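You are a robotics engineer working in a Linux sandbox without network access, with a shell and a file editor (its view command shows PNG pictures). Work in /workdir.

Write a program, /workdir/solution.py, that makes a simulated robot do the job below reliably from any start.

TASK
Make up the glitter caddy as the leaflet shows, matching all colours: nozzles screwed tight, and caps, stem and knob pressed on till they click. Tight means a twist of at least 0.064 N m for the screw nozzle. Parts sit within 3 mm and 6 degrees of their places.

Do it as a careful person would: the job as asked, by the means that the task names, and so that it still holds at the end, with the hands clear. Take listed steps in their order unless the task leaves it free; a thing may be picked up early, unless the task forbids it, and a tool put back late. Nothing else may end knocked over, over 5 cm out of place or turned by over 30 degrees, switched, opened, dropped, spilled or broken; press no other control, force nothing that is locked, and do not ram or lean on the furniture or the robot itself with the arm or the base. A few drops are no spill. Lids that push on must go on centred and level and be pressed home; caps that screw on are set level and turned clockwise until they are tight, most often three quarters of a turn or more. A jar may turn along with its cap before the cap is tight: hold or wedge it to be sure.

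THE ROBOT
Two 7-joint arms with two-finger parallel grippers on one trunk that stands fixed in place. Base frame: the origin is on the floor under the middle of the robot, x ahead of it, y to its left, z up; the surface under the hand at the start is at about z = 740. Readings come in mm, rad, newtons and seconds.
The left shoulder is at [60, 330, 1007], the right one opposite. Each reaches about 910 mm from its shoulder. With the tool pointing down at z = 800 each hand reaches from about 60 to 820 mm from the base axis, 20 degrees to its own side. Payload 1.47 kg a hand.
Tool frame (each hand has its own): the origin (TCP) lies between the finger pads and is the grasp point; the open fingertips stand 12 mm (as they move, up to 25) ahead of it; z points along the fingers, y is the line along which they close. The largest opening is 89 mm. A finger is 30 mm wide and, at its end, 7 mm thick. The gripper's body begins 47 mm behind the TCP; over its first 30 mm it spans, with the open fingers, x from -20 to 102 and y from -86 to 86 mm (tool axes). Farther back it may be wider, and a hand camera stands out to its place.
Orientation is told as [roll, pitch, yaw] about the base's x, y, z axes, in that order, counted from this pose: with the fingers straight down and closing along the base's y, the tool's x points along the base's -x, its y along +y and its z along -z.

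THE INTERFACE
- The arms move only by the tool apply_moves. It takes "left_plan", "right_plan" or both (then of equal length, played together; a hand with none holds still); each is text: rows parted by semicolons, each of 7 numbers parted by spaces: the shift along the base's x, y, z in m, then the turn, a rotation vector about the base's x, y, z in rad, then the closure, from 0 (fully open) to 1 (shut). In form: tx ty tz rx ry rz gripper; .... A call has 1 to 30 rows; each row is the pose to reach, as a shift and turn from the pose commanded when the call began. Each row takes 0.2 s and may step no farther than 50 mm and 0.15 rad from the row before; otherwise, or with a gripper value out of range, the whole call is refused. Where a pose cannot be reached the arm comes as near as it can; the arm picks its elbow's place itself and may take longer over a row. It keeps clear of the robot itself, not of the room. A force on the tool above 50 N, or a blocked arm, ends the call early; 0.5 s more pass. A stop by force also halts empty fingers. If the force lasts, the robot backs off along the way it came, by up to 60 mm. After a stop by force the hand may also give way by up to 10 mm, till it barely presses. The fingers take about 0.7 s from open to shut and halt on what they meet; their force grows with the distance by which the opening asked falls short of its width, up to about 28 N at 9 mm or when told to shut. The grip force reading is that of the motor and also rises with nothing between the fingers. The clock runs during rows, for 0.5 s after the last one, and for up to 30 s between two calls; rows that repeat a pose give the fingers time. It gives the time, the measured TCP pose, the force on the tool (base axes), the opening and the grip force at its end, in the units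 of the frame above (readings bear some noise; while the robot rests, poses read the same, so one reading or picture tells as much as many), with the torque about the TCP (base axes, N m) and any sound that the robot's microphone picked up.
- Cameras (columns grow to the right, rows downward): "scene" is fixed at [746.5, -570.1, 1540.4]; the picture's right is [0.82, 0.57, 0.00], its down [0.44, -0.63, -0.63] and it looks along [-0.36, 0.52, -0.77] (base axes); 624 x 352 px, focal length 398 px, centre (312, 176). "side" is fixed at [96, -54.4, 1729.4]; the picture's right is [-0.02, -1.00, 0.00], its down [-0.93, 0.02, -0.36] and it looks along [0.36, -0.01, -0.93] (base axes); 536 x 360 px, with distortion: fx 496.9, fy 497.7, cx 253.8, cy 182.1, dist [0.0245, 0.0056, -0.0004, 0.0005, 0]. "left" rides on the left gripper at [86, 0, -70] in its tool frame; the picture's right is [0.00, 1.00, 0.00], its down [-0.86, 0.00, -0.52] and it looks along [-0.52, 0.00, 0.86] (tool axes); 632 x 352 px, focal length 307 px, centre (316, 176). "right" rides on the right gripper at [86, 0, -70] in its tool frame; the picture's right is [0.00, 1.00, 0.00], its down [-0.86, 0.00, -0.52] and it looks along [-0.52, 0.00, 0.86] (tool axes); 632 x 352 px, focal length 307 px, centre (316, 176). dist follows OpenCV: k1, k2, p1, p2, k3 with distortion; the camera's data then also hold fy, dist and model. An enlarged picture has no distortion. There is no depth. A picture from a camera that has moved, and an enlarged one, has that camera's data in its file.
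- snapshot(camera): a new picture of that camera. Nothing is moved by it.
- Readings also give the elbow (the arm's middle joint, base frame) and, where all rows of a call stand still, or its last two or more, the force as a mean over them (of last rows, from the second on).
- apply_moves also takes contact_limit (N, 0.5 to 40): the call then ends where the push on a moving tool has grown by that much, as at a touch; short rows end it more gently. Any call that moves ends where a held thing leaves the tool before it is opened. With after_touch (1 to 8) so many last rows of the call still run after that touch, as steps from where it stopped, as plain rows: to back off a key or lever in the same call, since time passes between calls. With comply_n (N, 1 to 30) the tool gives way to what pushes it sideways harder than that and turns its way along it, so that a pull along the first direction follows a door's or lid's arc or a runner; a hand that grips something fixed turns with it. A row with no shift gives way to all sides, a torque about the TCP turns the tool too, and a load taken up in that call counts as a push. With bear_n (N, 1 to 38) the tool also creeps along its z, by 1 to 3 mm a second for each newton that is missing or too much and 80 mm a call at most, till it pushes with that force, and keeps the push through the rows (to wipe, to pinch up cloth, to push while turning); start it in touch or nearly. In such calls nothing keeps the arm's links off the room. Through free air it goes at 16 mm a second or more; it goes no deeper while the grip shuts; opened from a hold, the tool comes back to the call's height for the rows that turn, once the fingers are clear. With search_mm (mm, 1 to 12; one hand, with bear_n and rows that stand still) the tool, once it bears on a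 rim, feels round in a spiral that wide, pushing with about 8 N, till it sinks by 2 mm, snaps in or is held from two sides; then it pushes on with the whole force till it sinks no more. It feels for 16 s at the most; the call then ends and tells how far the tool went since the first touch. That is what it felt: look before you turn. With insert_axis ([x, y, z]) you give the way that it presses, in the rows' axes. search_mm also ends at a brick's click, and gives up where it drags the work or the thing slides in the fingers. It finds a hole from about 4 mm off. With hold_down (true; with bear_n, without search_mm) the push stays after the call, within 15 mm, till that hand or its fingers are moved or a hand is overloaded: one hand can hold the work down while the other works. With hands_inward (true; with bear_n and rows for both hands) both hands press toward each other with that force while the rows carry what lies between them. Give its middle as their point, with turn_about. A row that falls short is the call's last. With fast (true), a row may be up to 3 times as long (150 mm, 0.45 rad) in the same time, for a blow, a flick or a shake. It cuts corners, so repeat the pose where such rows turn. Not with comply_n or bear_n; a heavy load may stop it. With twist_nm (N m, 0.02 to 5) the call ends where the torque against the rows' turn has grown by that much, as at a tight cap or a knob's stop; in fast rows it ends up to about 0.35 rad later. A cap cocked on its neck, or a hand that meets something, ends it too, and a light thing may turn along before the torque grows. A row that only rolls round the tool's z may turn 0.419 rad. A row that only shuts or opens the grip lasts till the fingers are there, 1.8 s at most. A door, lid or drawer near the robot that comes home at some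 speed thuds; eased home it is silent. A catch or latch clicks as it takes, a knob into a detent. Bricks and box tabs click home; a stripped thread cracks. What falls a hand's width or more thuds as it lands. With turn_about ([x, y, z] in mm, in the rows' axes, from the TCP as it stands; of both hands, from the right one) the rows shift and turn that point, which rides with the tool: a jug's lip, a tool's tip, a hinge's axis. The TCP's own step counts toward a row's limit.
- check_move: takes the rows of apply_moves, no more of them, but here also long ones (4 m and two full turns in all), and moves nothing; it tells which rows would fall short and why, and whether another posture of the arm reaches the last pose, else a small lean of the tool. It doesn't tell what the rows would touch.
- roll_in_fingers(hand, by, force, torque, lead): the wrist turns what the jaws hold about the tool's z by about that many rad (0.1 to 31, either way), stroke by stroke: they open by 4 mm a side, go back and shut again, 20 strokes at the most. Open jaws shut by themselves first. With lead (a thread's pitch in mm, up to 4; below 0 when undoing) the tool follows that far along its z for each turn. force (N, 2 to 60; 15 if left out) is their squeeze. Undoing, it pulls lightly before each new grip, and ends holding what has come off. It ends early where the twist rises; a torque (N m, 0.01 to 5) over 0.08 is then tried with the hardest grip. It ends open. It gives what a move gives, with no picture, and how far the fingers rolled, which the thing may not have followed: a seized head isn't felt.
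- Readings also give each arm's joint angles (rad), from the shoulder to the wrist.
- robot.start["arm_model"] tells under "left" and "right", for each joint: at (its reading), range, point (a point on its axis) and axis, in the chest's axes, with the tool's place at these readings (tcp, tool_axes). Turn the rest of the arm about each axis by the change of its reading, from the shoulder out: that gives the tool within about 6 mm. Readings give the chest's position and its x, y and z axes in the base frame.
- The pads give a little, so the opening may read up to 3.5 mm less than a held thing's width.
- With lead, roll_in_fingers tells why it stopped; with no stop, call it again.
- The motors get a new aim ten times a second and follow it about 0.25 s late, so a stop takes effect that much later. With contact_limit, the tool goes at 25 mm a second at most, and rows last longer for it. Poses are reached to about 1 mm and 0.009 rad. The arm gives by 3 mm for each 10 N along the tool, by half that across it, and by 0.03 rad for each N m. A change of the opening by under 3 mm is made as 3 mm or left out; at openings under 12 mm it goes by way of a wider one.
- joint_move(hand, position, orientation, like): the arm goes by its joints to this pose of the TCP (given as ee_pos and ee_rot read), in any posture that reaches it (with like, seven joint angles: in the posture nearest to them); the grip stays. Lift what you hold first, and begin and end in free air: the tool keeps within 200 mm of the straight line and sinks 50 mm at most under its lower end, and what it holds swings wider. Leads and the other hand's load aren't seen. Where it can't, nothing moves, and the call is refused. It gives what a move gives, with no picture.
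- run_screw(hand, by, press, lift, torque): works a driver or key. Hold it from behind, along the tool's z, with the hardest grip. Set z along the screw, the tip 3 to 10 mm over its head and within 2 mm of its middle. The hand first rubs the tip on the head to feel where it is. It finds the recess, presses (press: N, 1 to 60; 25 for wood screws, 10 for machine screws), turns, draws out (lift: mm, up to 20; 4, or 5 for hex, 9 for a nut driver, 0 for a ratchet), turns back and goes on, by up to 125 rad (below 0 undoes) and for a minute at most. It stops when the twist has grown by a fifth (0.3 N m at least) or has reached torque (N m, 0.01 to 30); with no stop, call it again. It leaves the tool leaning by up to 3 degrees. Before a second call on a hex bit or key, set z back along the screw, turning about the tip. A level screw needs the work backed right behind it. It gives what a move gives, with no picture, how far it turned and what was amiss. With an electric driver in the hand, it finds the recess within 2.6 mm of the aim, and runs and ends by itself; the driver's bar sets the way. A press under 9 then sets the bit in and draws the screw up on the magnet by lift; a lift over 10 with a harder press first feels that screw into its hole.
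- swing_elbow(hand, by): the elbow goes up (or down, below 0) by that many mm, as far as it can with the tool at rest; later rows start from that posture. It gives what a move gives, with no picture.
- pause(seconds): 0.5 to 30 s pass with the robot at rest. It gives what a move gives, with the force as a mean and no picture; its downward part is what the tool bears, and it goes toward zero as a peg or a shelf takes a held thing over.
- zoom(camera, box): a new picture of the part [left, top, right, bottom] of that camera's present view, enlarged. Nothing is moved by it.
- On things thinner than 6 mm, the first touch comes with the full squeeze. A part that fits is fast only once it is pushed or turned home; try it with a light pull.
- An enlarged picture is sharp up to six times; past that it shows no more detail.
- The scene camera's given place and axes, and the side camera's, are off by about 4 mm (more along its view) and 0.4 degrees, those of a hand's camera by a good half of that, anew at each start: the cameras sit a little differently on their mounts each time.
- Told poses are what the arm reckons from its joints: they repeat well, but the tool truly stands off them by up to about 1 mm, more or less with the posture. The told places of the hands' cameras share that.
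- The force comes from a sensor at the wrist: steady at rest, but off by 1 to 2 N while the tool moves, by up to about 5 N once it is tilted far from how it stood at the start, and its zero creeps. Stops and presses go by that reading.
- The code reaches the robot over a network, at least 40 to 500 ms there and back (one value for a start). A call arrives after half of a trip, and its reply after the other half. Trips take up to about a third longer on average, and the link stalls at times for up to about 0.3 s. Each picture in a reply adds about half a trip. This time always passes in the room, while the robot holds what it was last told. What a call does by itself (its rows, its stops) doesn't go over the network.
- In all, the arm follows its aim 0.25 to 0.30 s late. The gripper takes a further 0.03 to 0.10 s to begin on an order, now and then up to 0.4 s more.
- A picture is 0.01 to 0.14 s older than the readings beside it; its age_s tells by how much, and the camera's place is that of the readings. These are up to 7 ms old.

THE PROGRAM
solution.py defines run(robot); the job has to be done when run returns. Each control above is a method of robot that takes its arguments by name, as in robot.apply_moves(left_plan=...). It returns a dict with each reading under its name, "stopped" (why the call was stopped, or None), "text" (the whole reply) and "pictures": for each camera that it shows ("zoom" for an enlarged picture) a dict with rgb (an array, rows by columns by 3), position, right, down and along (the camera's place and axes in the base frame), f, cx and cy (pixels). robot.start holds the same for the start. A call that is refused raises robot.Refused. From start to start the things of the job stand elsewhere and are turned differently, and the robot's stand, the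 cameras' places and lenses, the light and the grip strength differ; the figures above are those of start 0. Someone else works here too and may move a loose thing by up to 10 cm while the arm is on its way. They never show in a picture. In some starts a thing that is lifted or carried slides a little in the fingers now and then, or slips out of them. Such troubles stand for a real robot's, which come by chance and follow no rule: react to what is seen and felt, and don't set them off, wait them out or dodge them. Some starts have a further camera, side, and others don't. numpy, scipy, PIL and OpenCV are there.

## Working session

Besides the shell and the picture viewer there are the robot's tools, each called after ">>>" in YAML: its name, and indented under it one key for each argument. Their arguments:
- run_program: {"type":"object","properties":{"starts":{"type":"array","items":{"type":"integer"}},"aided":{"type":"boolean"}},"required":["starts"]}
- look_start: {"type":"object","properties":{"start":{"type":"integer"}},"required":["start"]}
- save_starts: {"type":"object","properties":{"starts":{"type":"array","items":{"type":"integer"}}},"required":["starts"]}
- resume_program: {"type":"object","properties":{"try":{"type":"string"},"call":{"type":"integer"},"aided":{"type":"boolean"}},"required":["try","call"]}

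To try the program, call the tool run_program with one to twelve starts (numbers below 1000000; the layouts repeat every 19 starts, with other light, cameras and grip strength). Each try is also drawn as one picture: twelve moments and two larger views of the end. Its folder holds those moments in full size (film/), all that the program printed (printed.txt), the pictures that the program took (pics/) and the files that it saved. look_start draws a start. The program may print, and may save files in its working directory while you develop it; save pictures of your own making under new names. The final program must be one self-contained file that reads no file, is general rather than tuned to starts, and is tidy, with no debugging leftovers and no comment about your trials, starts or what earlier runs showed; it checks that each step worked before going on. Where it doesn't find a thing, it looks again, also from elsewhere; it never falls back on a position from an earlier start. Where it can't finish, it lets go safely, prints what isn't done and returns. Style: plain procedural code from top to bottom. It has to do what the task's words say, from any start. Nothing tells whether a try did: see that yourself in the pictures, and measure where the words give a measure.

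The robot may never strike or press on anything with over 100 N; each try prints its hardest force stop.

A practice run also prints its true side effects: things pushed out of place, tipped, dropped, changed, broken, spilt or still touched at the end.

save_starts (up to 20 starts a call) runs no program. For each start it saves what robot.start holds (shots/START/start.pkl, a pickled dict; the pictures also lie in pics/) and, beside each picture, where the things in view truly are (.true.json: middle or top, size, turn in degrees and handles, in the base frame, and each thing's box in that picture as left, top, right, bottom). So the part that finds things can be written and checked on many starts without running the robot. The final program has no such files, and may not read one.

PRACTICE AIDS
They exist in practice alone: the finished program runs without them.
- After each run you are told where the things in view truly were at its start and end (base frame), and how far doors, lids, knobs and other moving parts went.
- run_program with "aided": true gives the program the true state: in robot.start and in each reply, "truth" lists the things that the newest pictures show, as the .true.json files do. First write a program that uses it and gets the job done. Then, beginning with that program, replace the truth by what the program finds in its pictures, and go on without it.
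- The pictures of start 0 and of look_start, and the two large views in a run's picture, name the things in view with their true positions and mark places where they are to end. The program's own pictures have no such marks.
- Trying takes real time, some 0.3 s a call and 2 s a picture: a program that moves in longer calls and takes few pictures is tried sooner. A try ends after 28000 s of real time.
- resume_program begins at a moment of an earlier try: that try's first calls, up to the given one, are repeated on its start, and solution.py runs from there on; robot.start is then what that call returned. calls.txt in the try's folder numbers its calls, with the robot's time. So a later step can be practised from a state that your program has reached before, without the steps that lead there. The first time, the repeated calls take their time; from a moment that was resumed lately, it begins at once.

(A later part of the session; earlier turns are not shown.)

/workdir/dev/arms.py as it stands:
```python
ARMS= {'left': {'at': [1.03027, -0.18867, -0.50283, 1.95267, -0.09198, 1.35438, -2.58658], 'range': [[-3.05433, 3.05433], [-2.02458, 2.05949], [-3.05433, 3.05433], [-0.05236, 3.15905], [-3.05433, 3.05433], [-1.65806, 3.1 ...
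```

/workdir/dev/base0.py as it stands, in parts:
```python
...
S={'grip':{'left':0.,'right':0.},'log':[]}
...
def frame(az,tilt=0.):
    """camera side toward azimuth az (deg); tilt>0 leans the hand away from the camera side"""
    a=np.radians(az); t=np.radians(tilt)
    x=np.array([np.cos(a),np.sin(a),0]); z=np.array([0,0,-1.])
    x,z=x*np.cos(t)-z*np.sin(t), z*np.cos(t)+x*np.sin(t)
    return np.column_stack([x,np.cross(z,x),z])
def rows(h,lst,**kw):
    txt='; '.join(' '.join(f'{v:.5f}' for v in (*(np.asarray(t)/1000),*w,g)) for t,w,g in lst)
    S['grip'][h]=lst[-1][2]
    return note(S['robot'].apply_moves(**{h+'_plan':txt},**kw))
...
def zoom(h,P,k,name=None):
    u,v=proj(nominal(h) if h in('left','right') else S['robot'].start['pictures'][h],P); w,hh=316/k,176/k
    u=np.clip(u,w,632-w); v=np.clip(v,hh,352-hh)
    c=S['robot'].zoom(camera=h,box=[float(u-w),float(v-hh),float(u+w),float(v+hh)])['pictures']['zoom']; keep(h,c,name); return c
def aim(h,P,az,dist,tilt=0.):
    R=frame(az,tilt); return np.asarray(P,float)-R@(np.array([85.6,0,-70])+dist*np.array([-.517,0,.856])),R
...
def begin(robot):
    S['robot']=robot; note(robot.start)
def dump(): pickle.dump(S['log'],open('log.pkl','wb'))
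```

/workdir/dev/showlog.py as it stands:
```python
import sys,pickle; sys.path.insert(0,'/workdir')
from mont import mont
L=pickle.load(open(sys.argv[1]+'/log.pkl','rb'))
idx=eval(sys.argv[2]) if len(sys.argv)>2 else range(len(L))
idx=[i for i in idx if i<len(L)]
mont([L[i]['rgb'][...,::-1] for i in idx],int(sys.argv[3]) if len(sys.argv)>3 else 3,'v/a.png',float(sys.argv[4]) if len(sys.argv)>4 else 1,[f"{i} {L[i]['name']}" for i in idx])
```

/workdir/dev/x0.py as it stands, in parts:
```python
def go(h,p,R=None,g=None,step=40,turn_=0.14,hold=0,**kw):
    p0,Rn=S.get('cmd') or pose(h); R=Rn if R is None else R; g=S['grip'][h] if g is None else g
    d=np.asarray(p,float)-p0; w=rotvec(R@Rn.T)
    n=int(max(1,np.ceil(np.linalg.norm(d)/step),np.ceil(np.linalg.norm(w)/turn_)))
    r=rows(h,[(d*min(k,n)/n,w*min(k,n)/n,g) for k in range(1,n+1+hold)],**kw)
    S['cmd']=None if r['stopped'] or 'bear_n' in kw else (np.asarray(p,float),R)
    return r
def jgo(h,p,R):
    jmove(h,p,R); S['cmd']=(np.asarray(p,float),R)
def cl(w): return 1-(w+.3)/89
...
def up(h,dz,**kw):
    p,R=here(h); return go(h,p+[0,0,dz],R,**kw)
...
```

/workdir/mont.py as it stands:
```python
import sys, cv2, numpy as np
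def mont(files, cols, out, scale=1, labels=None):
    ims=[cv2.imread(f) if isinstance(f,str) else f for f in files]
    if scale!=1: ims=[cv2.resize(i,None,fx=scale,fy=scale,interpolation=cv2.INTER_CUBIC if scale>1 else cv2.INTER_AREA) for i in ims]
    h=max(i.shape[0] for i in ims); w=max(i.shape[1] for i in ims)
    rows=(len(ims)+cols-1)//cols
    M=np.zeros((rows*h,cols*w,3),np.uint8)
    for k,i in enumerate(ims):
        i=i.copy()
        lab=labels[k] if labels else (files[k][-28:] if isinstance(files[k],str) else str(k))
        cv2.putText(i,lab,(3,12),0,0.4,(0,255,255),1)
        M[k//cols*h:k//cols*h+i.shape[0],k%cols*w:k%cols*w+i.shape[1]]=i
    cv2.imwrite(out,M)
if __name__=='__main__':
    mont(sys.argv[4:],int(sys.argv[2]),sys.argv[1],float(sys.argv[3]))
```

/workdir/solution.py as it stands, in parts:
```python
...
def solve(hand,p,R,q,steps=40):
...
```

View /workdir/v/b.png

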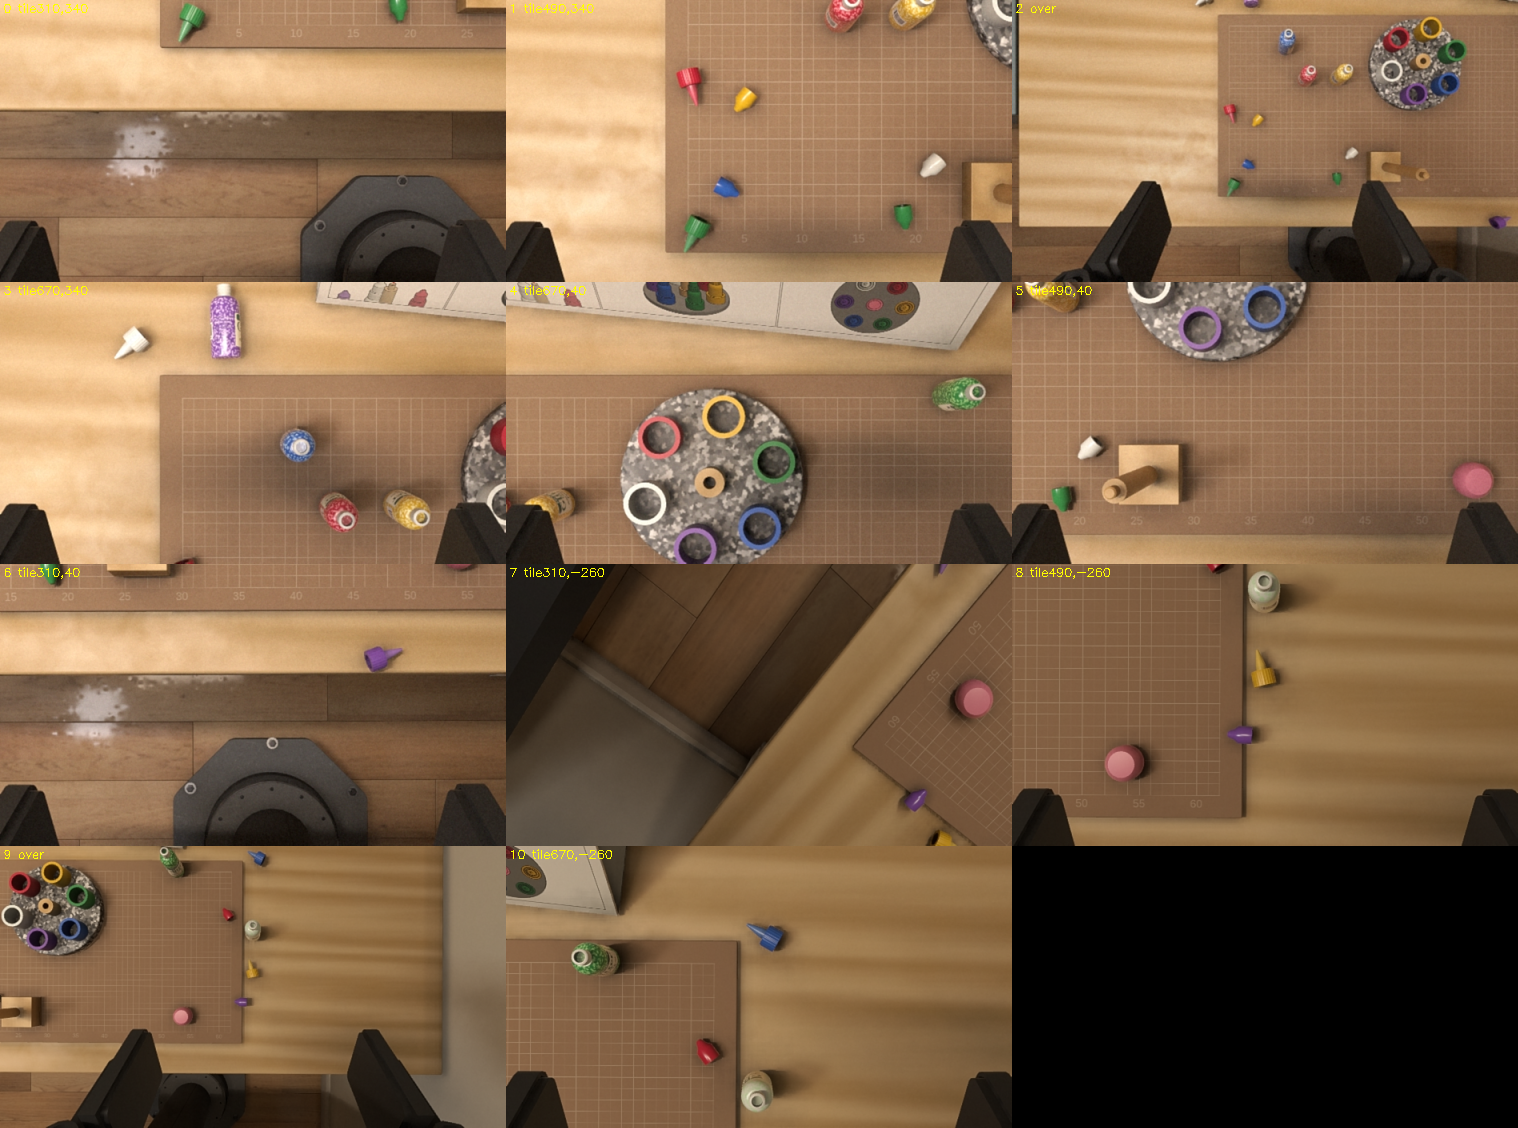

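View /workdir/v/c.png

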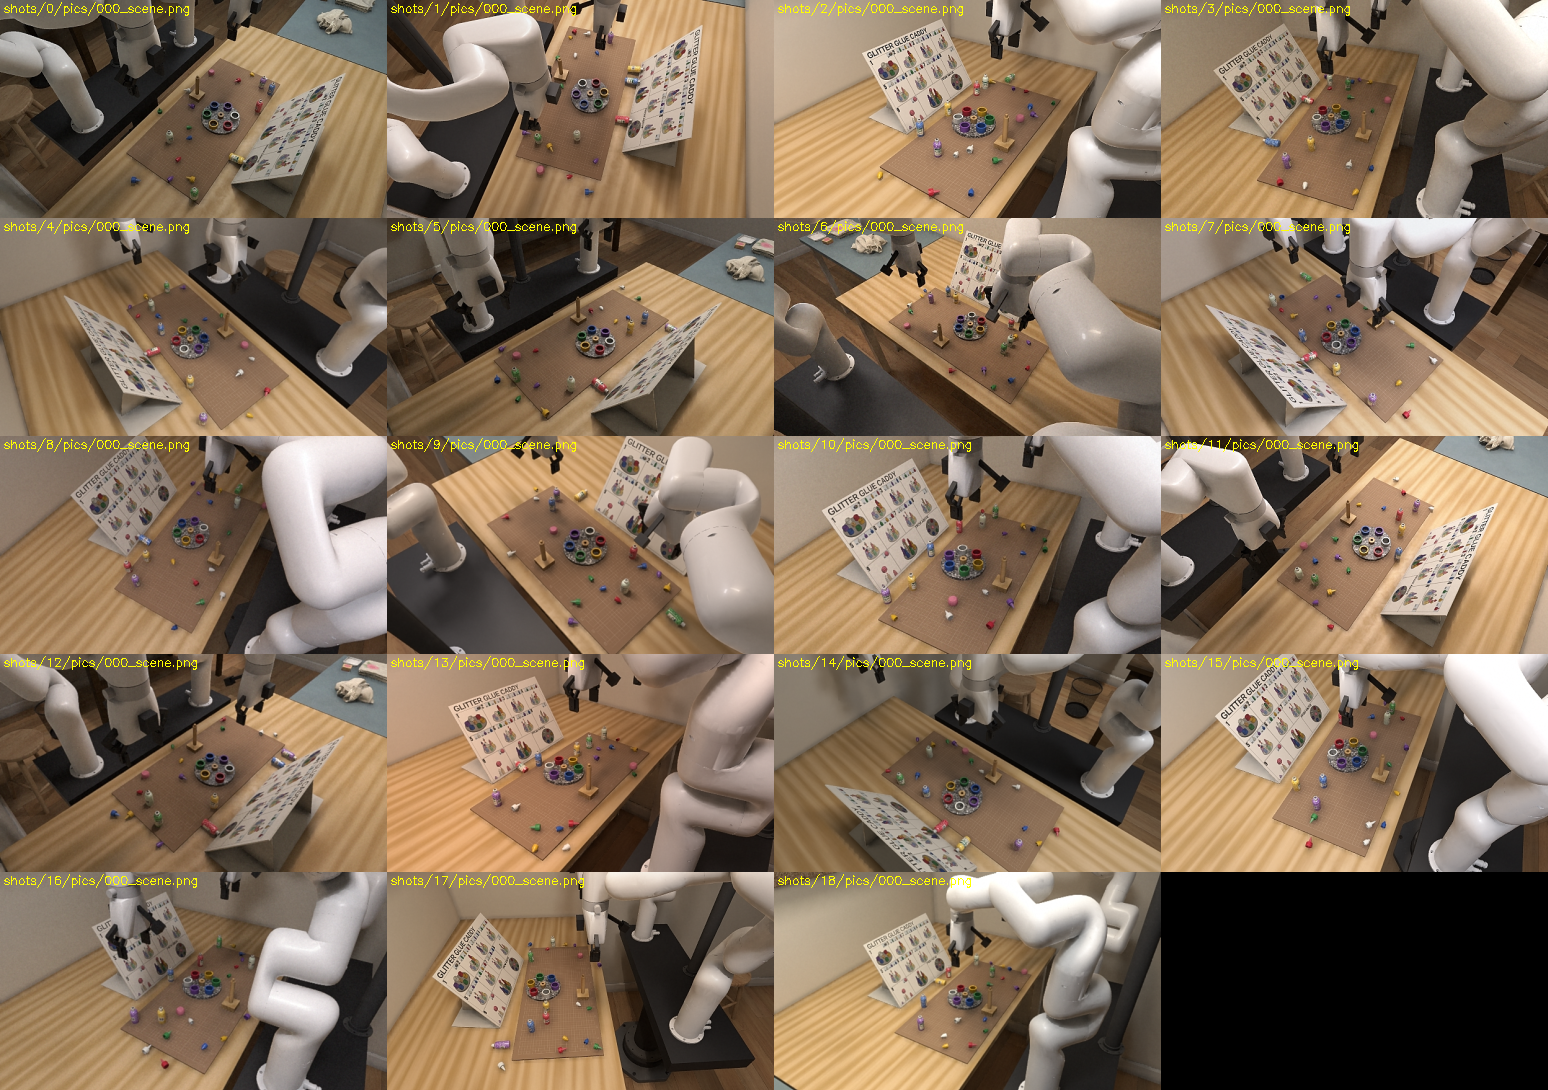

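```bash
cd /workdir; cat > dev/e11.py <<'E'
Z=np.zeros(3)
def run(robot):
    begin(robot); h='left'; S['arms']=ARMS; S['grip'][h]=1; S['grip']['right']=0
    rows(h,[([0,0,3],Z,1),([0,0,3],Z,cl(34))]); up(h,80); print(S['now']['right_ee_pos'])
    def view(P,az,tilt,dist,k,name):
        p,R=aim(h,P,az,dist,tilt)
        jgo(h,[p[0],p[1],max(p[2],950)],R); go(h,p,R,hold=2,g=0); zoom(h,P,k,name); print(name,p,S['now'][h+'_joint angles'])
        if p[2]<940: go(h,[p[0],p[1],950],R)
    jgo('right',[330,-400,1080],frame(0))
    view([540,-46,815],30,-35,190,3,'nozzle')
    view([540,-46,815],-120,-35,190,3,'nozzle')
    for az,tilt in ((50,-40),(-120,-30),(0,20)): view([356,32,830],az,tilt,220,1.7,'stem')
    for az,tilt in ((50,-35),(-100,-30),(-30,25)): view([322,187,757],az,tilt,200,5,'knob')
    for az,tilt in ((40,30),(-100,0)): view([418,-129,753],az,tilt,200,5,'cap')
    view([492,-17,778],0,30,230,1.6,'caddy')
    jgo(h,[380,300,1000],frame(0))
    h='right'; S['cmd']=None
    for az,tilt in ((-40,30),(-90,-20),(100,10)): view([639,-142,761],az,tilt,230,2.5,'lean')
    jgo('right',[380,-380,1050],frame(0))
    dump()
E
cat dev/base0.py dev/arms.py dev/kin0.py dev/x0.py dev/e11.py > solution.py
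```

```text
(no output)
```

>>> resume_program:
  try: "014_start0"
  call: 135
  aided: true

```text
start 0: the program crashed; ended at 225 s after 4 calls; force stops 0; side effects: none; picture: runs/017_start0/film.png
truly, at the start (base frame, mm): cup caddy middle [491.0, -16.0, 762.0], turned -90.0 degrees; glitter bottle middle [594.0, 112.0, 777.0], turned -176.0 degrees; glitter bottle middle [639.0, -142.0, 761.0], turned -38.0 degrees; glitter bottle middle [586.0, -334.0, 777.0], turned -15.0 degrees; glitter bottle middle [596.0, 231.0, 777.0], turned -152.0 degrees; glitter bottle middle [548.0, 245.0, 777.0], turned 23.0 degrees; glitter bottle middle [391.0, -214.0, 777.0], turned 105.0 degrees; screw nozzle middle [442.0, 208.0, 756.0], turned 49.0 degrees; nozzle cap middle [466.0, -259.0, 753.0], turned 42.0 degrees; screw nozzle middle [542.0, -295.0, 756.0], turned 11.0 degrees; nozzle cap middle [481.0, 288.0, 753.0], turned -3.0 degrees; screw nozzle middle [267.0, -128.0, 755.0], turned -151.0 degrees; nozzle cap middle [416.0, -127.0, 753.0], turned 14.0 degrees; screw nozzle middle [396.0, -402.0, 750.0], turned 120.0 degrees; nozzle cap middle [444.0, -167.0, 753.0], turned -99.0 degrees; screw nozzle middle [357.0, -34.0, 756.0], turned 5.0 degrees
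truly, at the end (base frame, mm): cup caddy middle [493.0, -18.0, 762.0], turned -90.0 degrees; glitter bottle middle [540.0, -45.0, 789.0], turned 37.0 degrees; glitter bottle middle [639.0, -142.0, 761.0], turned -38.0 degrees; glitter bottle middle [586.0, -334.0, 777.0], turned -15.0 degrees; glitter bottle middle [596.0, 231.0, 777.0], turned -152.0 degrees; glitter bottle middle [548.0, 245.0, 777.0], turned 23.0 degrees; glitter bottle middle [391.0, -214.0, 777.0], turned 105.0 degrees; screw nozzle middle [540.0, -45.0, 826.0], turned 61.0 degrees; nozzle cap middle [468.0, -259.0, 753.0], turned -12.0 degrees; screw nozzle middle [541.0, -293.0, 756.0], turned 104.0 degrees; nozzle cap middle [482.0, 290.0, 753.0], turned 76.0 degrees; screw nozzle middle [267.0, -128.0, 755.0], turned -151.0 degrees; nozzle cap middle [418.0, -129.0, 753.0], turned -53.0 degrees; screw nozzle middle [396.0, -402.0, 750.0], turned 120.0 degrees; nozzle cap middle [446.0, -169.0, 753.0], turned -39.0 degrees; screw nozzle middle [357.0, -32.0, 756.0], turned 97.0 degrees
[381.3, -262.0, 1091.8]
Traceback (most recent call last):
  File "solution.py", line 124, in run
    view([540,-46,815],30,-35,190,3,'nozzle')
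    ~~~~^^^^^^^^^^^^^^^^^^^^^^^^^^^^^^^^^^^^^
  File "solution.py", line 121, in view
    jgo(h,[p[0],p[1],max(p[2],950)],R); go(h,p,R,hold=2,g=0); zoom(h,P,k,name); print(name,p,S['now'][h+'_joint angles'])
    ~~~^^^^^^^^^^^^^^^^^^^^^^^^^^^^^^^
  File "solution.py", line 102, in jgo
    jmove(h,p,R); S['cmd']=(np.asarray(p,float),R)
    ~~~~~^^^^^^^
  File "solution.py", line 92, in jmove
    r=note(S['robot'].joint_move(hand=h,position=[float(v) for v in p],orientation=[float(v) for v in euler(R)],like=[float(v) for v in q]))
           ~~~~~~~~~~~~~~~~~~~~~^^^^^^^^^^^^^^^^^^^^^^^^^^^^^^^^^^^^^^^^^^^^^^^^^^^^^^^^^^^^^^^^^^^^^^^^^^^^^^^^^^^^^^^^^^^^^^^^^^^^^^^^^^^
Refused: it found no way there; nothing moved
```

```bash
cd /workdir; python3 dev/showlog.py runs/017_start0 "range(14)" 3 0.75; tail -1 runs/017_start0/calls.txt
```

```text
138 225.2 s joint_moveTraceback (most recent call last):
  File "/workdir/dev/showlog.py", line 3, in <module>
    L=pickle.load(open(sys.argv[1]+'/log.pkl','rb'))
                  ~~~~^^^^^^^^^^^^^^^^^^^^^^^^^^^^^
FileNotFoundError: [Errno 2] No such file or directory: 'runs/017_start0/log.pkl'
```

View /workdir/v/a.png

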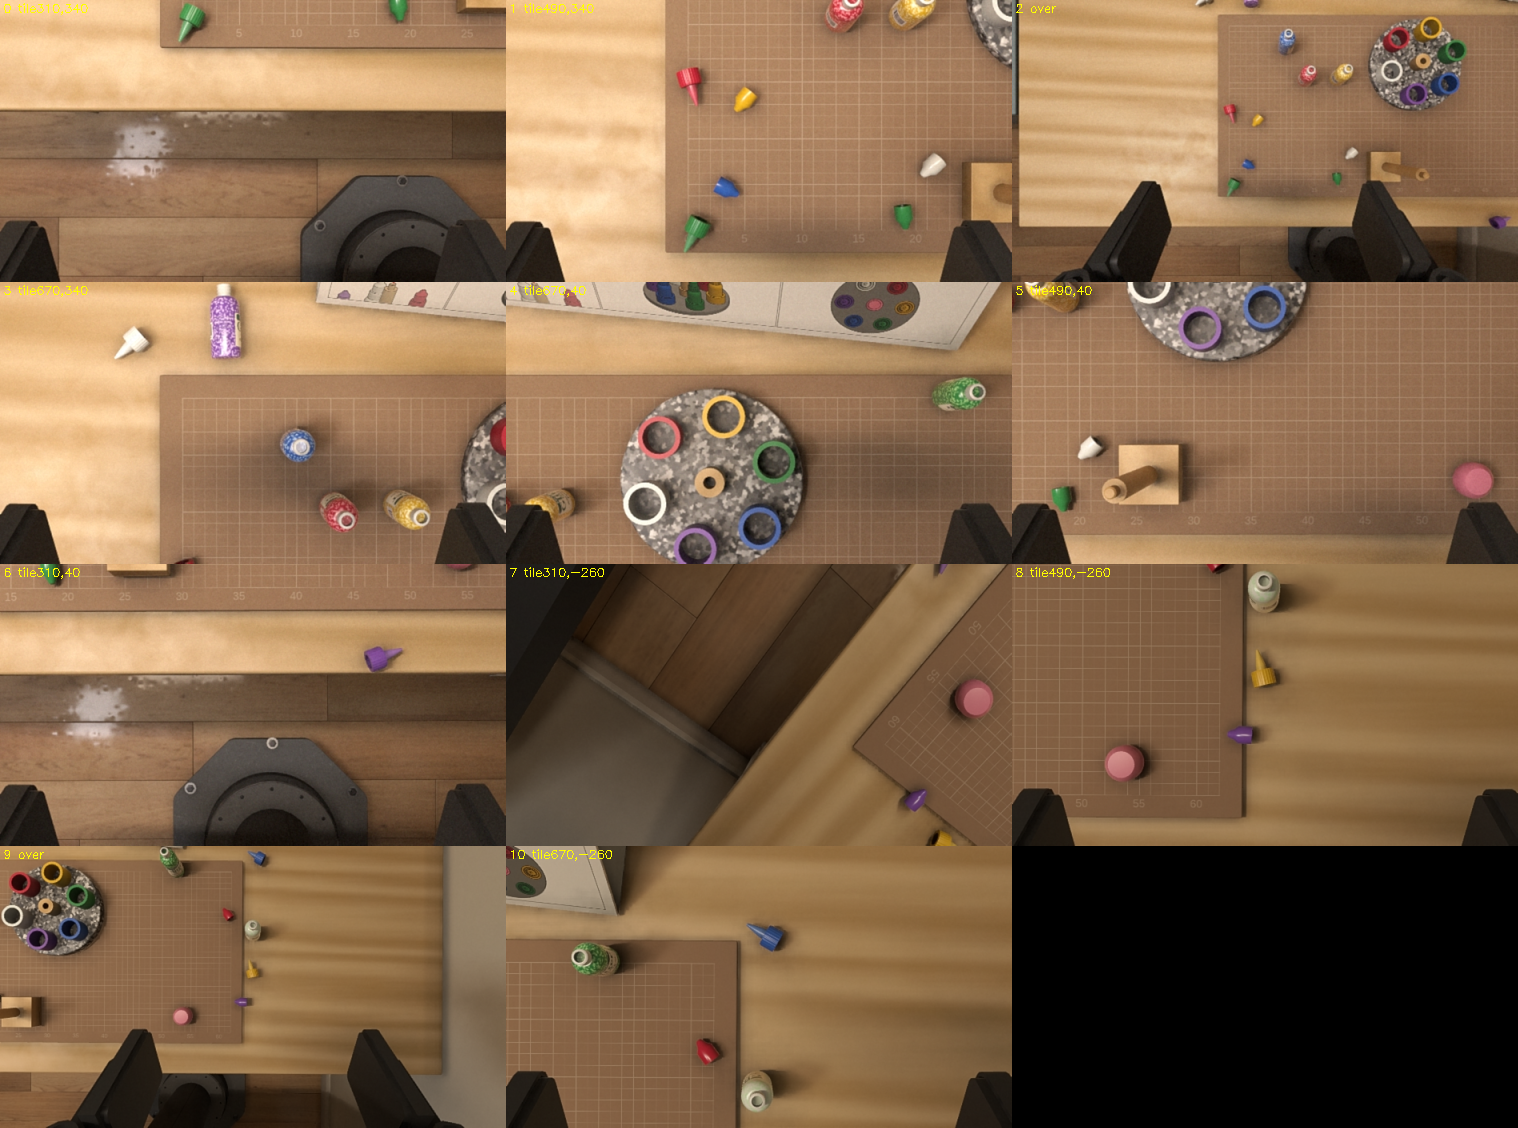

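```bash
mkdir -p /workdir/src; cd /workdir; cat > src/a_head.py <<'E'
"""Make up the glitter caddy: bottles, nozzles, caps, stem and knob, in the leaflet's order.

Lengths are in mm and angles in degrees, unless they are joint angles or rotation vectors.
Every part is a body of revolution: its pose is the middle of its base and its axis.
"""
import cv2
import numpy as np
from scipy.ndimage import gaussian_filter1d
from scipy.optimize import least_squares
from scipy.spatial.transform import Rotation

COLOURS = ('green', 'yellow', 'red', 'white', 'purple', 'blue')    # as the leaflet takes them
CUPS = ('red', 'white', 'purple', 'blue', 'green', 'yellow')       # anticlockwise from above
HANDS = ('left', 'right')
UP = np.array([0., 0., 1.])
STILL = np.zeros(3)

# Outlines as (height above the base, radius).
SHAPES = {
    'bottle': np.array([(0, 10.6), (2, 12.6), (47, 12.6), (51, 11), (54, 7), (54, 6.1), (63, 6.1)]),
    'nozzle': np.array([(0, 9.75), (12.6, 9.75), (12.6, 5.3), (31, 1.1)]),
    'cap': np.array([(0, 7.55), (11.4, 7.55), (16.4, 4.1), (20.7, 2)]),
    'knob': np.array([(0, 11), (4, 14), (11, 15.1), (18, 14), (22, 10)]),
    'stem': np.array([(0, 4.5), (10, 4.5), (10, 8), (118, 8), (118, 4.5), (128, 4.5)]),
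}
TABLE_Z, MAT_Z, FLOOR_Z, HUB_Z, RIM_Z = 740., 746., 758.3, 776., 778.    # the last three: caddy
MAT_HALF = np.array([160., 330.])
DISC_R, RING_R, CUP_R, BORE_R, HUB_R, HOLE_R = 78., 55.1, 17.3, 13.2, 12.2, 4.9
TRAVEL_Z = 895.                               # nothing on the table but the leaflet is as high
LENS = np.array([85.7, 0., -70.])             # a hand's camera and its line of sight, tool frame
SIGHT = np.array([-.517, 0., .856])

W = {}                                        # what is known of the robot and of the table


class Trouble(Exception):
    """A step did not work out."""


# ---------------------------------------------------------------- geometry

def unit(v):
    v = np.asarray(v, float)
    return v / np.maximum(np.linalg.norm(v, axis=-1, keepdims=True), 1e-12)


def norm(v):
    return float(np.linalg.norm(v))


def turn(w):
    return cv2.Rodrigues(np.asarray(w, float))[0]


def rotvec(R):
    return Rotation.from_matrix(R).as_rotvec()


def wrap(angle):
    return (angle + 180) % 360 - 180


def heading(az):
    return np.array([np.cos(np.radians(az)), np.sin(np.radians(az)), 0.])


def bearing(v):
    return np.degrees(np.arctan2(v[1], v[0]))


def angle_between(a, b):
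    return np.degrees(np.arccos(np.clip(unit(a) @ unit(b), -1, 1)))


def swing(a, b):
    """The least rotation that takes direction a to direction b."""
    return turn(unit(np.cross(a, b)) * np.radians(angle_between(a, b)))


def across(axis):
    first = unit(np.cross(axis, [.3, .5, .81]))
    return first, np.cross(axis, first)


def frame(az, tilt=0.):
    """Tool axes with the camera on the side az and the fingers tilted toward that side."""
    c, s = np.cos(np.radians(tilt)), np.sin(np.radians(tilt))
    x, z = heading(az) * c + UP * s, heading(az) * s - UP * c
    return np.column_stack([x, np.cross(z, x), z])


def az_tilt(R):
    az = bearing(R[:, 1]) + 90
    return az, np.degrees(np.arctan2(R[:, 2] @ heading(az), -R[2, 2]))


def aim(point, az, distance, tilt):
    """The tool pose that puts a point in the middle of the hand's picture."""
    R = frame(az, tilt)
    return point - R @ (LENS + distance * SIGHT), R


E
cat > src/b_arm.py <<'E'
# ---------------------------------------------------------------- the arms' reach

def forward(hand, q):
    """TCP, tool axes, and a point on and the direction of each joint's axis."""
    model = W['arms'][hand]
    R, t, points, axes = np.eye(3), W['chest'], [], []
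    for point, axis, angle in zip(model['point'], model['axis'], q - model['at']):
        points.append(R @ point + t)
        axes.append(R @ axis)
        R = R @ turn(axis * angle)
        t = points[-1] - R @ point
    return R @ model['tcp'] + t, R @ model['tool_axes'].T, np.array(points), np.array(axes)


def shoulder(hand):
    return W['chest'] + W['arms'][hand]['point'][0]


def outward(hand, p):
    return bearing(p - shoulder(hand))


def posture(hand, p, R):
    """Joint angles that reach a pose with the elbow up, or None."""
    if norm(p - 247 * R[:, 2] - shoulder(hand)) > 740:
        return None
    side = 1 if hand == 'left' else -1
    out = outward(hand, p)
    low, high = W['arms'][hand]['range'].T
    q = np.array([-side * np.radians(out), 0, 0, 2, 0, 1.1, side * np.radians(wrap(az_tilt(R)[0] - out))])
    for _ in range(30):
        tcp, Q, points, axes = forward(hand, q)
        error = np.r_[(p - tcp) / 300, cv2.Rodrigues(R @ Q.T)[0].ravel()]
        J = np.vstack([np.cross(axes, tcp - points).T / 300, axes.T])
        free = np.linalg.svd(J)[2][-1]
        step = J.T @ np.linalg.solve(J @ J.T + 1e-3 * np.eye(6), error) - free * (free @ (q * [0, 0, .5, 0, .1, 0, 0]))
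        q = np.clip(q + step / max(1, np.abs(step).max() / .4), low + .1, high - .1)
        if np.abs(step).max() < .005:
            break
    return q if norm(error) < .01 else None


def strain(hand, p, R):
    """How awkward a pose is for an arm: near 0 if easy, infinite if it is not to be taken."""
    q = posture(hand, p, R)
    if q is None:
        return np.inf
    points = forward(hand, q)[2]
    wrist, elbow = points[5], points[3]
    spare = np.array([(2.8 - abs(q[6])) / .7, (1.9 - abs(q[4])) / .7, (q[5] - .25) / .5, (q[1] + 1.1) / .5,
                      (700 - norm(wrist - shoulder(hand))) / 70, (2.9 - q[3]) / .4,
                      (min(wrist[1], elbow[1]) - W['wall'] - 100) / 40,
                      (wrist[2] - MAT_Z - 75) / 20, (board_gap(wrist) - 85) / 40])
    return np.inf if spare.min() < 0 else float((np.maximum(1 - spare, 0) ** 2).sum())


# ---------------------------------------------------------------- room for the hand

def fingertip(opening):
    """How far the fingertips stand ahead of the TCP."""
    return -29.9 + np.sqrt(55 ** 2 - (opening / 2 - 9) ** 2)


def hand_boxes(opening):
    """One half (y > 0) of the hand as boxes: lowest and highest corner, tool frame."""
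    half, tip = opening / 2, fingertip(opening)
    return np.array([[(-15, half, tip - 12), (15, half + 7.5, tip)],
                     [(-15, half, tip - 38), (15, half + 16, tip - 10)],
                     [(-17, half, tip - 56), (17, half + 24, tip - 36)],
                     [(-20, 0, -100), (20, half + 41.5, tip - 54)],
                     [(-38, 0, -150), (38, 52, -75)],
                     [(66, 0, -105), (118, 24, -58)],
                     [(38, 0, -160), (110, 16, -100)],
                     [(-48, 0, -290), (48, 48, -150)]], float)


def hand_corners(p, R, opening):
    pick = np.indices((2, 2, 2)).reshape(3, -1).T
    corners = hand_boxes(opening)[:, pick, [0, 1, 2]].reshape(-1, 3)
    return p + np.vstack([corners, corners * [1, -1, 1]]) @ R.T


def balls_of(kind, base, axis):
    """Balls (x, y, z, r) that fill a part."""
    shape = SHAPES[kind]
    heights = np.arange(5, shape[-1, 0], 5.)
    return np.c_[base + heights[:, None] * axis, np.interp(heights, *shape.T)]


def board_gap(points):
    """Distance of points from the leaflet."""
    if 'board' not in W:
        return np.full(np.shape(points)[:-1], np.inf)
    foot, axes = W['board']
    local = (points - foot) @ axes
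    return np.linalg.norm(local - np.clip(local, [-BOARD_HALF, 0, -150], [BOARD_HALF, BOARD_LENGTH, 0]), axis=-1)


def obstacles(but=()):
    """Balls that fill all that is known to be on the table, apart from some things."""
    balls = [balls_of(t['kind'], t['base'], t['axis']) for t in W['things'] + list(W['fitted'].values())
             if not any(t is other for other in but)]
    if 'caddy' in W:
        middle = np.r_[W['caddy'][:2], FLOOR_Z - 6]
        balls.append([[*middle + (DISC_R - 5) * heading(az), 6] for az in range(0, 360, 6)])
        for centre in [cup(colour) for colour in CUPS]:
            balls.append([[*centre + 13 * heading(az) + 15 * UP, 5] for az in range(0, 360, 40)])
        balls.append([[*W['caddy'][:2], HUB_Z - 11, 14]])
    if 'block' in W:
        balls.append([[*W['block'] + 22 * heading(az), 14] for az in range(0, 360, 30)])
    return np.vstack(balls + [[[0, 0, 0, 1]]])


def clearance(p, R, opening, balls):
    """The least distance of the hand from the balls, the leaflet and the wall."""
    local = (balls[:, :3] - p) @ R
    local[:, 1] = np.abs(local[:, 1])
    boxes = hand_boxes(opening)
    beyond = np.maximum(boxes[:, :1] - local, local - boxes[:, 1:])
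    gaps = np.linalg.norm(np.maximum(beyond, 0), axis=2) + np.minimum(beyond.max(2), 0) - balls[:, 3]
    corners = hand_corners(p, R, opening)
    return min(gaps.min(), board_gap(corners).min() - 1, corners[:, 1].min() - W['wall'] - 20)


E
cat > src/c_move.py <<'E'
# ---------------------------------------------------------------- moving

def call(control, **arguments):
    try:
        reply = getattr(W['robot'], control)(**arguments)
    except W['robot'].Refused as refusal:
        raise Trouble(f'{control} was refused: {refusal}')
    if 'left_ee_pos' in reply:
        W['now'] = reply
    W['clicks'] += 'click' in reply['text'].lower()
    return reply


def reading(hand, name):
    return np.array(W['now'][f'{hand}_{name}'], float)


def pose(hand):
    return reading(hand, 'ee_pos'), Rotation.from_euler('xyz', reading(hand, 'ee_rot')).as_matrix() * [-1, 1, -1]


def plan_text(rows):
    return '; '.join(' '.join(f'{v:.5f}' for v in (*np.divide(shift, 1000), *w, np.clip(1 - opening / 89, 0, 1)))
                     for shift, w, opening in rows)


def play(hand, rows, **options):
    """One call with rows of (shift, turn, opening); gives the reason of a stop, or None."""
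    W['opening'][hand] = rows[-1][2]
    return call('apply_moves', **{hand + '_plan': plan_text(rows)}, **options)['stopped']


def set_fingers(hand, opening):
    play(hand, [(STILL, STILL, opening)])
    return float(reading(hand, 'width'))


def nudge(hand, shift, step=45., **options):
    """A straight shift from the commanded pose."""
    count = int(np.clip(np.ceil(norm(shift) / step), 1, 30))
    return play(hand, [(shift * k / count, STILL, W['opening'][hand]) for k in range(1, count + 1)], **options)


def follow(hand, path, opening=None, settle=0):
    """Go along a dense list of poses, in rows as long as are allowed."""
    opening = W['opening'][hand] if opening is None else opening
    start, done = pose(hand), 0
    while done < len(path):
        rows, last = [], (STILL, STILL)
        while done < len(path) and len(rows) < 30 - settle and norm(last[1]) < 2.8:
            row = None
            for p, R in path[done:]:
                trial = (p - start[0], rotvec(R @ start[1].T))
                if row and (norm(trial[0] - last[0]) > 48 or norm(trial[1] - last[1]) > .145):
                    break
                row, done = trial, done + 1
            rows.append((*row, opening))
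            last = row
        stopped = play(hand, rows + rows[-1:] * settle * (done == len(path)))
        if stopped:
            raise Trouble(stopped)
        start = path[done - 1]
    p, R = pose(hand)
    if norm(p - start[0]) > 5 or norm(rotvec(R @ start[1].T)) > .05:
        raise Trouble('the arm fell short')


def line(p0, R0, p1, R1):
    w = rotvec(R1 @ R0.T)
    count = int(max(norm(p1 - p0) / 4, norm(w) / .012)) + 1
    return [(p0 + (p1 - p0) * s, turn(w * s) @ R0) for s in np.arange(1, count + 1) / count]


def glide(hand, p, R=None, opening=None, settle=0):
    """Go straight to a pose."""
    here = pose(hand)
    follow(hand, line(*here, p, here[1] if R is None else R), opening, settle)


def lifted(hand, p, R, floor):
    """A place straight above p, at which the hand and what it holds are above a height."""
    lowest = hand_corners(p, R, 20)[:, 2].min()
    if W['held'][hand]:
        part = W['held'][hand]
        balls = balls_of(part['kind'], p + R @ part['base'], R @ part['axis'])
        lowest = min(lowest, (balls[:, 2] - balls[:, 3]).min())
    return p + UP * max(floor - lowest, 0)


def route(hand, p1, R1, floor):
    """Up, across and down; the wrist turns the way that keeps it off its stop, and nearly upright."""
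    p0, R0 = pose(hand)
    (az0, tilt0), (az1, tilt1) = az_tilt(R0), az_tilt(R1)
    roll = np.degrees(reading(hand, 'joint angles')[6]) * (1 if hand == 'left' else -1)
    out0, out1 = outward(hand, p0), outward(hand, p1)
    az0, az1 = out0 + roll + wrap(az0 - out0 - roll), out1 + wrap(az1 - out1)
    skew0, skew1 = rotvec(frame(az0, tilt0).T @ R0), rotvec(frame(az1, tilt1).T @ R1)
    top0, top1 = lifted(hand, p0, R0, floor), lifted(hand, p1, R1, floor)
    middle = (tilt0 + tilt1) / 2
    dip = middle - np.clip(middle, -15, 15) if abs(az1 - az0) > 45 else 0
    path = line(p0, R0, top0, R0)
    count = int(norm(top1 - top0) / 4 + (abs(az1 - az0) + abs(tilt1 - tilt0) + 3 * abs(dip)) / .7) + 2
    for s in np.linspace(0, 1, count):
        R = frame(az0 + (az1 - az0) * s, tilt0 + (tilt1 - tilt0) * s - dip * np.sin(np.pi * s))
        R = R @ turn(skew0 * (1 - s) + skew1 * s)
        path.append((lifted(hand, top0 + (top1 - top0) * s, R, floor), R))
    return path + line(top1, R1, p1, R1)


def falls_short(hand, path):
    p0, R0 = pose(hand)
    picks = np.linspace(0, len(path) - 1, min(len(path), 25)).round().astype(int)
    rows = [(path[k][0] - p0, rotvec(path[k][1] @ R0.T), W['opening'][hand]) for k in picks]
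    return 'would fall short' in call('check_move', **{hand + '_plan': plan_text(rows)})['text']


def by_joints(hand, p, R):
    q = posture(hand, p, R)
    if q is None:
        raise Trouble('a pose is out of reach')
    orientation = Rotation.from_matrix(R * [-1, 1, -1]).as_euler('xyz')
    reply = call('joint_move', hand=hand, position=p.tolist(), orientation=orientation.tolist(), like=q.tolist())
    if reply['stopped']:
        raise Trouble(reply['stopped'])


def travel(hand, p, R, opening=None, settle=0, floor=TRAVEL_Z):
    """Go to a pose over the top of everything, with the other arm out of the way."""
    park(HANDS[hand == 'left'])
    W['parked'][hand] = False
    path = route(hand, p, R, floor)
    if falls_short(hand, path):
        here, Q = pose(hand)
        glide(hand, lifted(hand, here, Q, TRAVEL_Z + 50))
        by_joints(hand, lifted(hand, p, R, TRAVEL_Z + 50), R)
        path = line(*pose(hand), p, R)
    follow(hand, path, opening, settle)


def park(hand):
    """Take an arm back in front of its shoulder, in its easiest posture."""
    if W['parked'][hand]:
        return
    p, R = shoulder(hand) + [270, 70 * (hand == 'left'), 80], frame(0)
    here, Q = pose(hand)
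    path = route(hand, p, R, TRAVEL_Z)
    if falls_short(hand, path):
        glide(hand, lifted(hand, here, Q, TRAVEL_Z + 50))
    else:
        follow(hand, path)
    by_joints(hand, p, R)
    W['parked'][hand] = True


def begin(robot):
    arms = {hand: {key: np.array(value, float) for key, value in robot.start['arm_model'][hand].items()}
            for hand in HANDS}
    W.clear()
    W.update(robot=robot, now=robot.start, arms=arms, chest=np.array(robot.start['chest position'], float),
             wall=-480., clicks=0, things=[], fitted={}, opening=dict.fromkeys(HANDS, 89.),
             held=dict.fromkeys(HANDS), parked=dict.fromkeys(HANDS, False),
             mount={hand: np.zeros(7) for hand in HANDS})


E
cat > dev/xx.py <<'E'
import pickle
np.set_printoptions(precision=2,suppress=True,linewidth=200)
LOG=[]
def resume(robot,mount=None):
    robot.start['arm_model']=ARMS; begin(robot)
def sh(h,tag=''):
    r=W['now']; print(tag,r['time_s'],r[h+'_ee_pos'],'F',r[h+'_contact_force'],'T',r[h+'_ft_torque'],'w',r[h+'_width'],'q',r[h+'_joint angles'],[l[:200] for l in r['text'].split('\n') if not l.startswith(('left_','right_','chest','time_s','left joints','right joints'))],flush=True)
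def xzoom(h,P,k,name):
    p,R=pose(h); d=R.T@(np.array(P)-p)-LENS; z=d@SIGHT; u=316+307.3*d[1]/z; v=176+307.3*(d@[-.856,0,-.517])/z; w,hh=316/k,176/k
    u=np.clip(u,w,632-w); v=np.clip(v,hh,352-hh)
    r=call('zoom',camera=h,box=[float(u-w),float(v-hh),float(u+w),float(v+hh)]); c=r['pictures']['zoom']; c.update(name=name,hand=h,tool=pose(h),width=W['now'][h+'_width'],truth=r.get('truth')); LOG.append(c); dump(); return c
def dump(): pickle.dump(LOG,open('log.pkl','wb'))
E
cat > dev/e11.py <<'E'
def run(robot):
    resume(robot); h='left'; W['opening'][h]=0; W['wall']=-690
    play(h,[([0,0,3],STILL,0),([0,0,3],STILL,34)]); nudge(h,UP*80)
    def view(P,az,tilt,dist,k,name):
        p,R=aim(np.array(P,float),az,dist,tilt); s=strain(h,p,R); print(name,az,tilt,p,s,posture(h,p,R))
        if s<np.inf:
            try: travel(h,p,R,89,2); xzoom(h,P,k,name); sh(h)
            except Trouble as e: print(e)
    view([540,-46,815],50,-30,170,3,'nozzle')
    view([540,-46,815],-130,-30,170,3,'nozzle')
    for az,tilt in ((50,-40),(-120,-30),(0,20)): view([356,32,830],az,tilt,220,1.7,'stem')
    for az,tilt in ((50,-35),(-100,-30),(-30,25)): view([322,187,757],az,tilt,200,5,'knob')
    for az,tilt in ((40,30),(-100,0)): view([418,-129,753],az,tilt,200,5,'cap')
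    view([492,-17,778],0,30,230,1.6,'caddy')
    h='right'
    for az,tilt in ((-40,30),(-90,-20),(100,10)): view([639,-142,761],az,tilt,230,2.5,'lean')
    park('right'); sh(h)
E
head -c 300 dev/arms.py; cat src/a_head.py src/b_arm.py src/c_move.py dev/arms.py dev/xx.py dev/e11.py > solution.py
```

```text
ARMS= {'left': {'at': [1.03027, -0.18867, -0.50283, 1.95267, -0.09198, 1.35438, -2.58658], 'range': [[-3.05433, 3.05433], [-2.02458, 2.05949], [-3.05433, 3.05433], [-0.05236, 3.15905], [-3.05433, 3.05433], [-1.65806, 3.10669], [-3.05433, 3.05433]], 'point': [[60.0, 330.0, 0.0], [60.0, 330.0, 0.0], [
```

>>> resume_program:
  try: "014_start0"
  call: 135
  aided: true

```text
start 0: the program ran to its end; ended at 299 s after 57 calls; force stops 0; side effects: none; picture: runs/018_start0/film.png
truly, at the start (base frame, mm): cup caddy middle [491.0, -16.0, 762.0], turned -90.0 degrees; glitter bottle middle [594.0, 112.0, 777.0], turned -176.0 degrees; glitter bottle middle [639.0, -142.0, 761.0], turned -38.0 degrees; glitter bottle middle [586.0, -334.0, 777.0], turned -15.0 degrees; glitter bottle middle [596.0, 231.0, 777.0], turned -152.0 degrees; glitter bottle middle [548.0, 245.0, 777.0], turned 23.0 degrees; glitter bottle middle [391.0, -214.0, 777.0], turned 105.0 degrees; screw nozzle middle [442.0, 208.0, 756.0], turned 49.0 degrees; nozzle cap middle [466.0, -259.0, 753.0], turned 42.0 degrees; screw nozzle middle [542.0, -295.0, 756.0], turned 11.0 degrees; nozzle cap middle [481.0, 288.0, 753.0], turned -3.0 degrees; screw nozzle middle [267.0, -128.0, 755.0], turned -151.0 degrees; nozzle cap middle [416.0, -127.0, 753.0], turned 14.0 degrees; screw nozzle middle [396.0, -402.0, 750.0], turned 120.0 degrees; nozzle cap middle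 [444.0, -167.0, 753.0], turned -99.0 degrees; screw nozzle middle [357.0, -34.0, 756.0], turned 5.0 degrees
truly, at the end (base frame, mm): cup caddy middle [493.0, -18.0, 762.0], turned -90.0 degrees; glitter bottle middle [540.0, -45.0, 789.0], turned 37.0 degrees; glitter bottle middle [639.0, -142.0, 761.0], turned -38.0 degrees; glitter bottle middle [586.0, -334.0, 777.0], turned -15.0 degrees; glitter bottle middle [596.0, 231.0, 777.0], turned -152.0 degrees; glitter bottle middle [548.0, 245.0, 777.0], turned 23.0 degrees; glitter bottle middle [391.0, -214.0, 777.0], turned 105.0 degrees; screw nozzle middle [540.0, -45.0, 826.0], turned 61.0 degrees; nozzle cap middle [468.0, -259.0, 753.0], turned -12.0 degrees; screw nozzle middle [541.0, -293.0, 756.0], turned 104.0 degrees; nozzle cap middle [482.0, 290.0, 753.0], turned 76.0 degrees; screw nozzle middle [267.0, -128.0, 755.0], turned -151.0 degrees; nozzle cap middle [418.0, -129.0, 753.0], turned -53.0 degrees; screw nozzle middle [396.0, -402.0, 750.0], turned 120.0 degrees; nozzle cap middle [446.0, -169.0, 753.0], turned -39.0 degrees; screw nozzle middle [357.0, -32.0, 756.0], turned 97.0 degrees
69 106.72 902.61] 0.0 [0.24 0.15 0.   2.13 0.65 1.28 0.79]
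 247.0 [418.6, 107.2, 902.1] F [-0.4, 0.0, -0.4] T [-0.03, -0.02, 0.01] w 88.9 q [0.262, 0.145, -0.017, 2.133, 0.646, 1.285, 0.789] []
stem -120 -30 [314.28 -40.26 918.45] 0.0 [ 1.18  0.22 -0.    1.93 -0.42  1.35 -0.75]
 253.6 [314.2, -40.4, 918.8] F [0.1, 0.3, 0.5] T [-0.07, 0.03, -0.01] w 88.9 q [0.747, 0.248, 0.471, 1.918, -0.518, 1.4, -0.674] []
stem 0 20 [341.88  32.   950.77] 0.0 [ 0.88 -0.32  0.05  2.49 -0.37  0.79  1.16]
 258.3 [342.7, 31.6, 950.8] F [-0.5, 0.3, -0.1] T [-0.04, -0.08, -0.03] w 88.9 q [0.426, -0.363, 0.48, 2.499, -0.161, 0.75, 1.004] []
knob 50 -35 [368.63 242.57 829.75] 0.0 [-0.01  0.05 -0.01  2.44  0.5   1.13  0.53]
 262.1 [368.6, 242.7, 829.2] F [-0.4, 0.1, -0.4] T [-0.05, -0.02, 0.02] w 88.9 q [0.129, 0.058, -0.143, 2.44, 0.506, 1.133, 0.522] []
knob -100 -30 [310.55 122.07 835.79] 0.0 [ 0.92  0.02  0.01  2.44 -0.42  1.1  -0.54]
 267.8 [310.2, 122.1, 836.1] F [0.3, 0.2, 0.6] T [-0.08, 0.05, 0.02] w 88.9 q [0.613, 0.021, 0.316, 2.438, -0.426, 1.103, -0.538] []
knob -30 25 [298.85 200.36 856.2 ] inf None
cap 40 30 [ 390.98 -151.67  849.49] 3.932894946851818e-06 [ 1.18  0.62 -0.05  1.57 -0.52  1.16  2.1 ]
joint_move was refused: it found no way there; nothing moved
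cap -100 0 [ 414.93 -146.43  854.2 ] 0.0 [ 0.93  0.53 -0.    1.65  0.    0.96 -0.82]
 272.2 [415.8, -146.0, 854.8] F [0.0, 0.3, 0.1] T [-0.04, 0.0, 0.0] w 88.9 q [0.688, 0.55, 0.295, 1.642, -0.183, 0.981, -0.698] []
caddy 0 30 [457.32 -17.   904.49] 0.15812564671218216 [ 0.81  0.09 -0.01  2.25 -0.75  0.55  1.4 ]
 276.4 [456.7, -17.3, 904.3] F [-0.7, 0.2, -0.1] T [-0.03, -0.1, -0.03] w 88.9 q [0.744, 0.087, 0.059, 2.253, -0.775, 0.552, 1.414] []
lean -40 30 [ 612.43 -119.71  887.49] 0.0 [ 0.54  0.38 -0.05  1.87 -0.67  0.81  1.65]
 284.2 [612.3, -119.6, 887.7] F [0.5, -1.2, 0.4] T [0.17, 0.09, 0.06] w 88.9 q [0.052, 0.435, 0.522, 1.843, -0.909, 0.944, 1.782] []
lean -90 -20 [ 639.   -216.6   868.87] 0.0 [0.05 0.48 0.03 1.71 0.41 0.96 1.41]
 287.5 [639.1, -216.9, 869.1] F [0.0, 0.2, -0.8] T [0.01, -0.02, 0.01] w 88.9 q [-0.428, 0.559, 0.609, 1.73, 0.045, 0.901, 1.644] []
lean 100 10 [ 637.15 -131.49  891.72] 0.0 [ 0.26  0.53  0.01  1.55  0.19  1.05 -1.57]
 294.9 [637.3, -131.4, 891.4] F [0.1, 0.2, -0.4] T [-0.01, 0.02, 0.0] w 88.9 q [0.225, 0.525, 0.061, 1.557, 0.166, 1.045, -1.548] []
 299.3 [329.6, -330.1, 1087.1] F [0.3, -0.3, -0.1] T [0.04, 0.04, 0.0] w 88.9 q [0.002, -0.709, 0.0, 2.3, -0.002, 1.548, -0.002] []
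```

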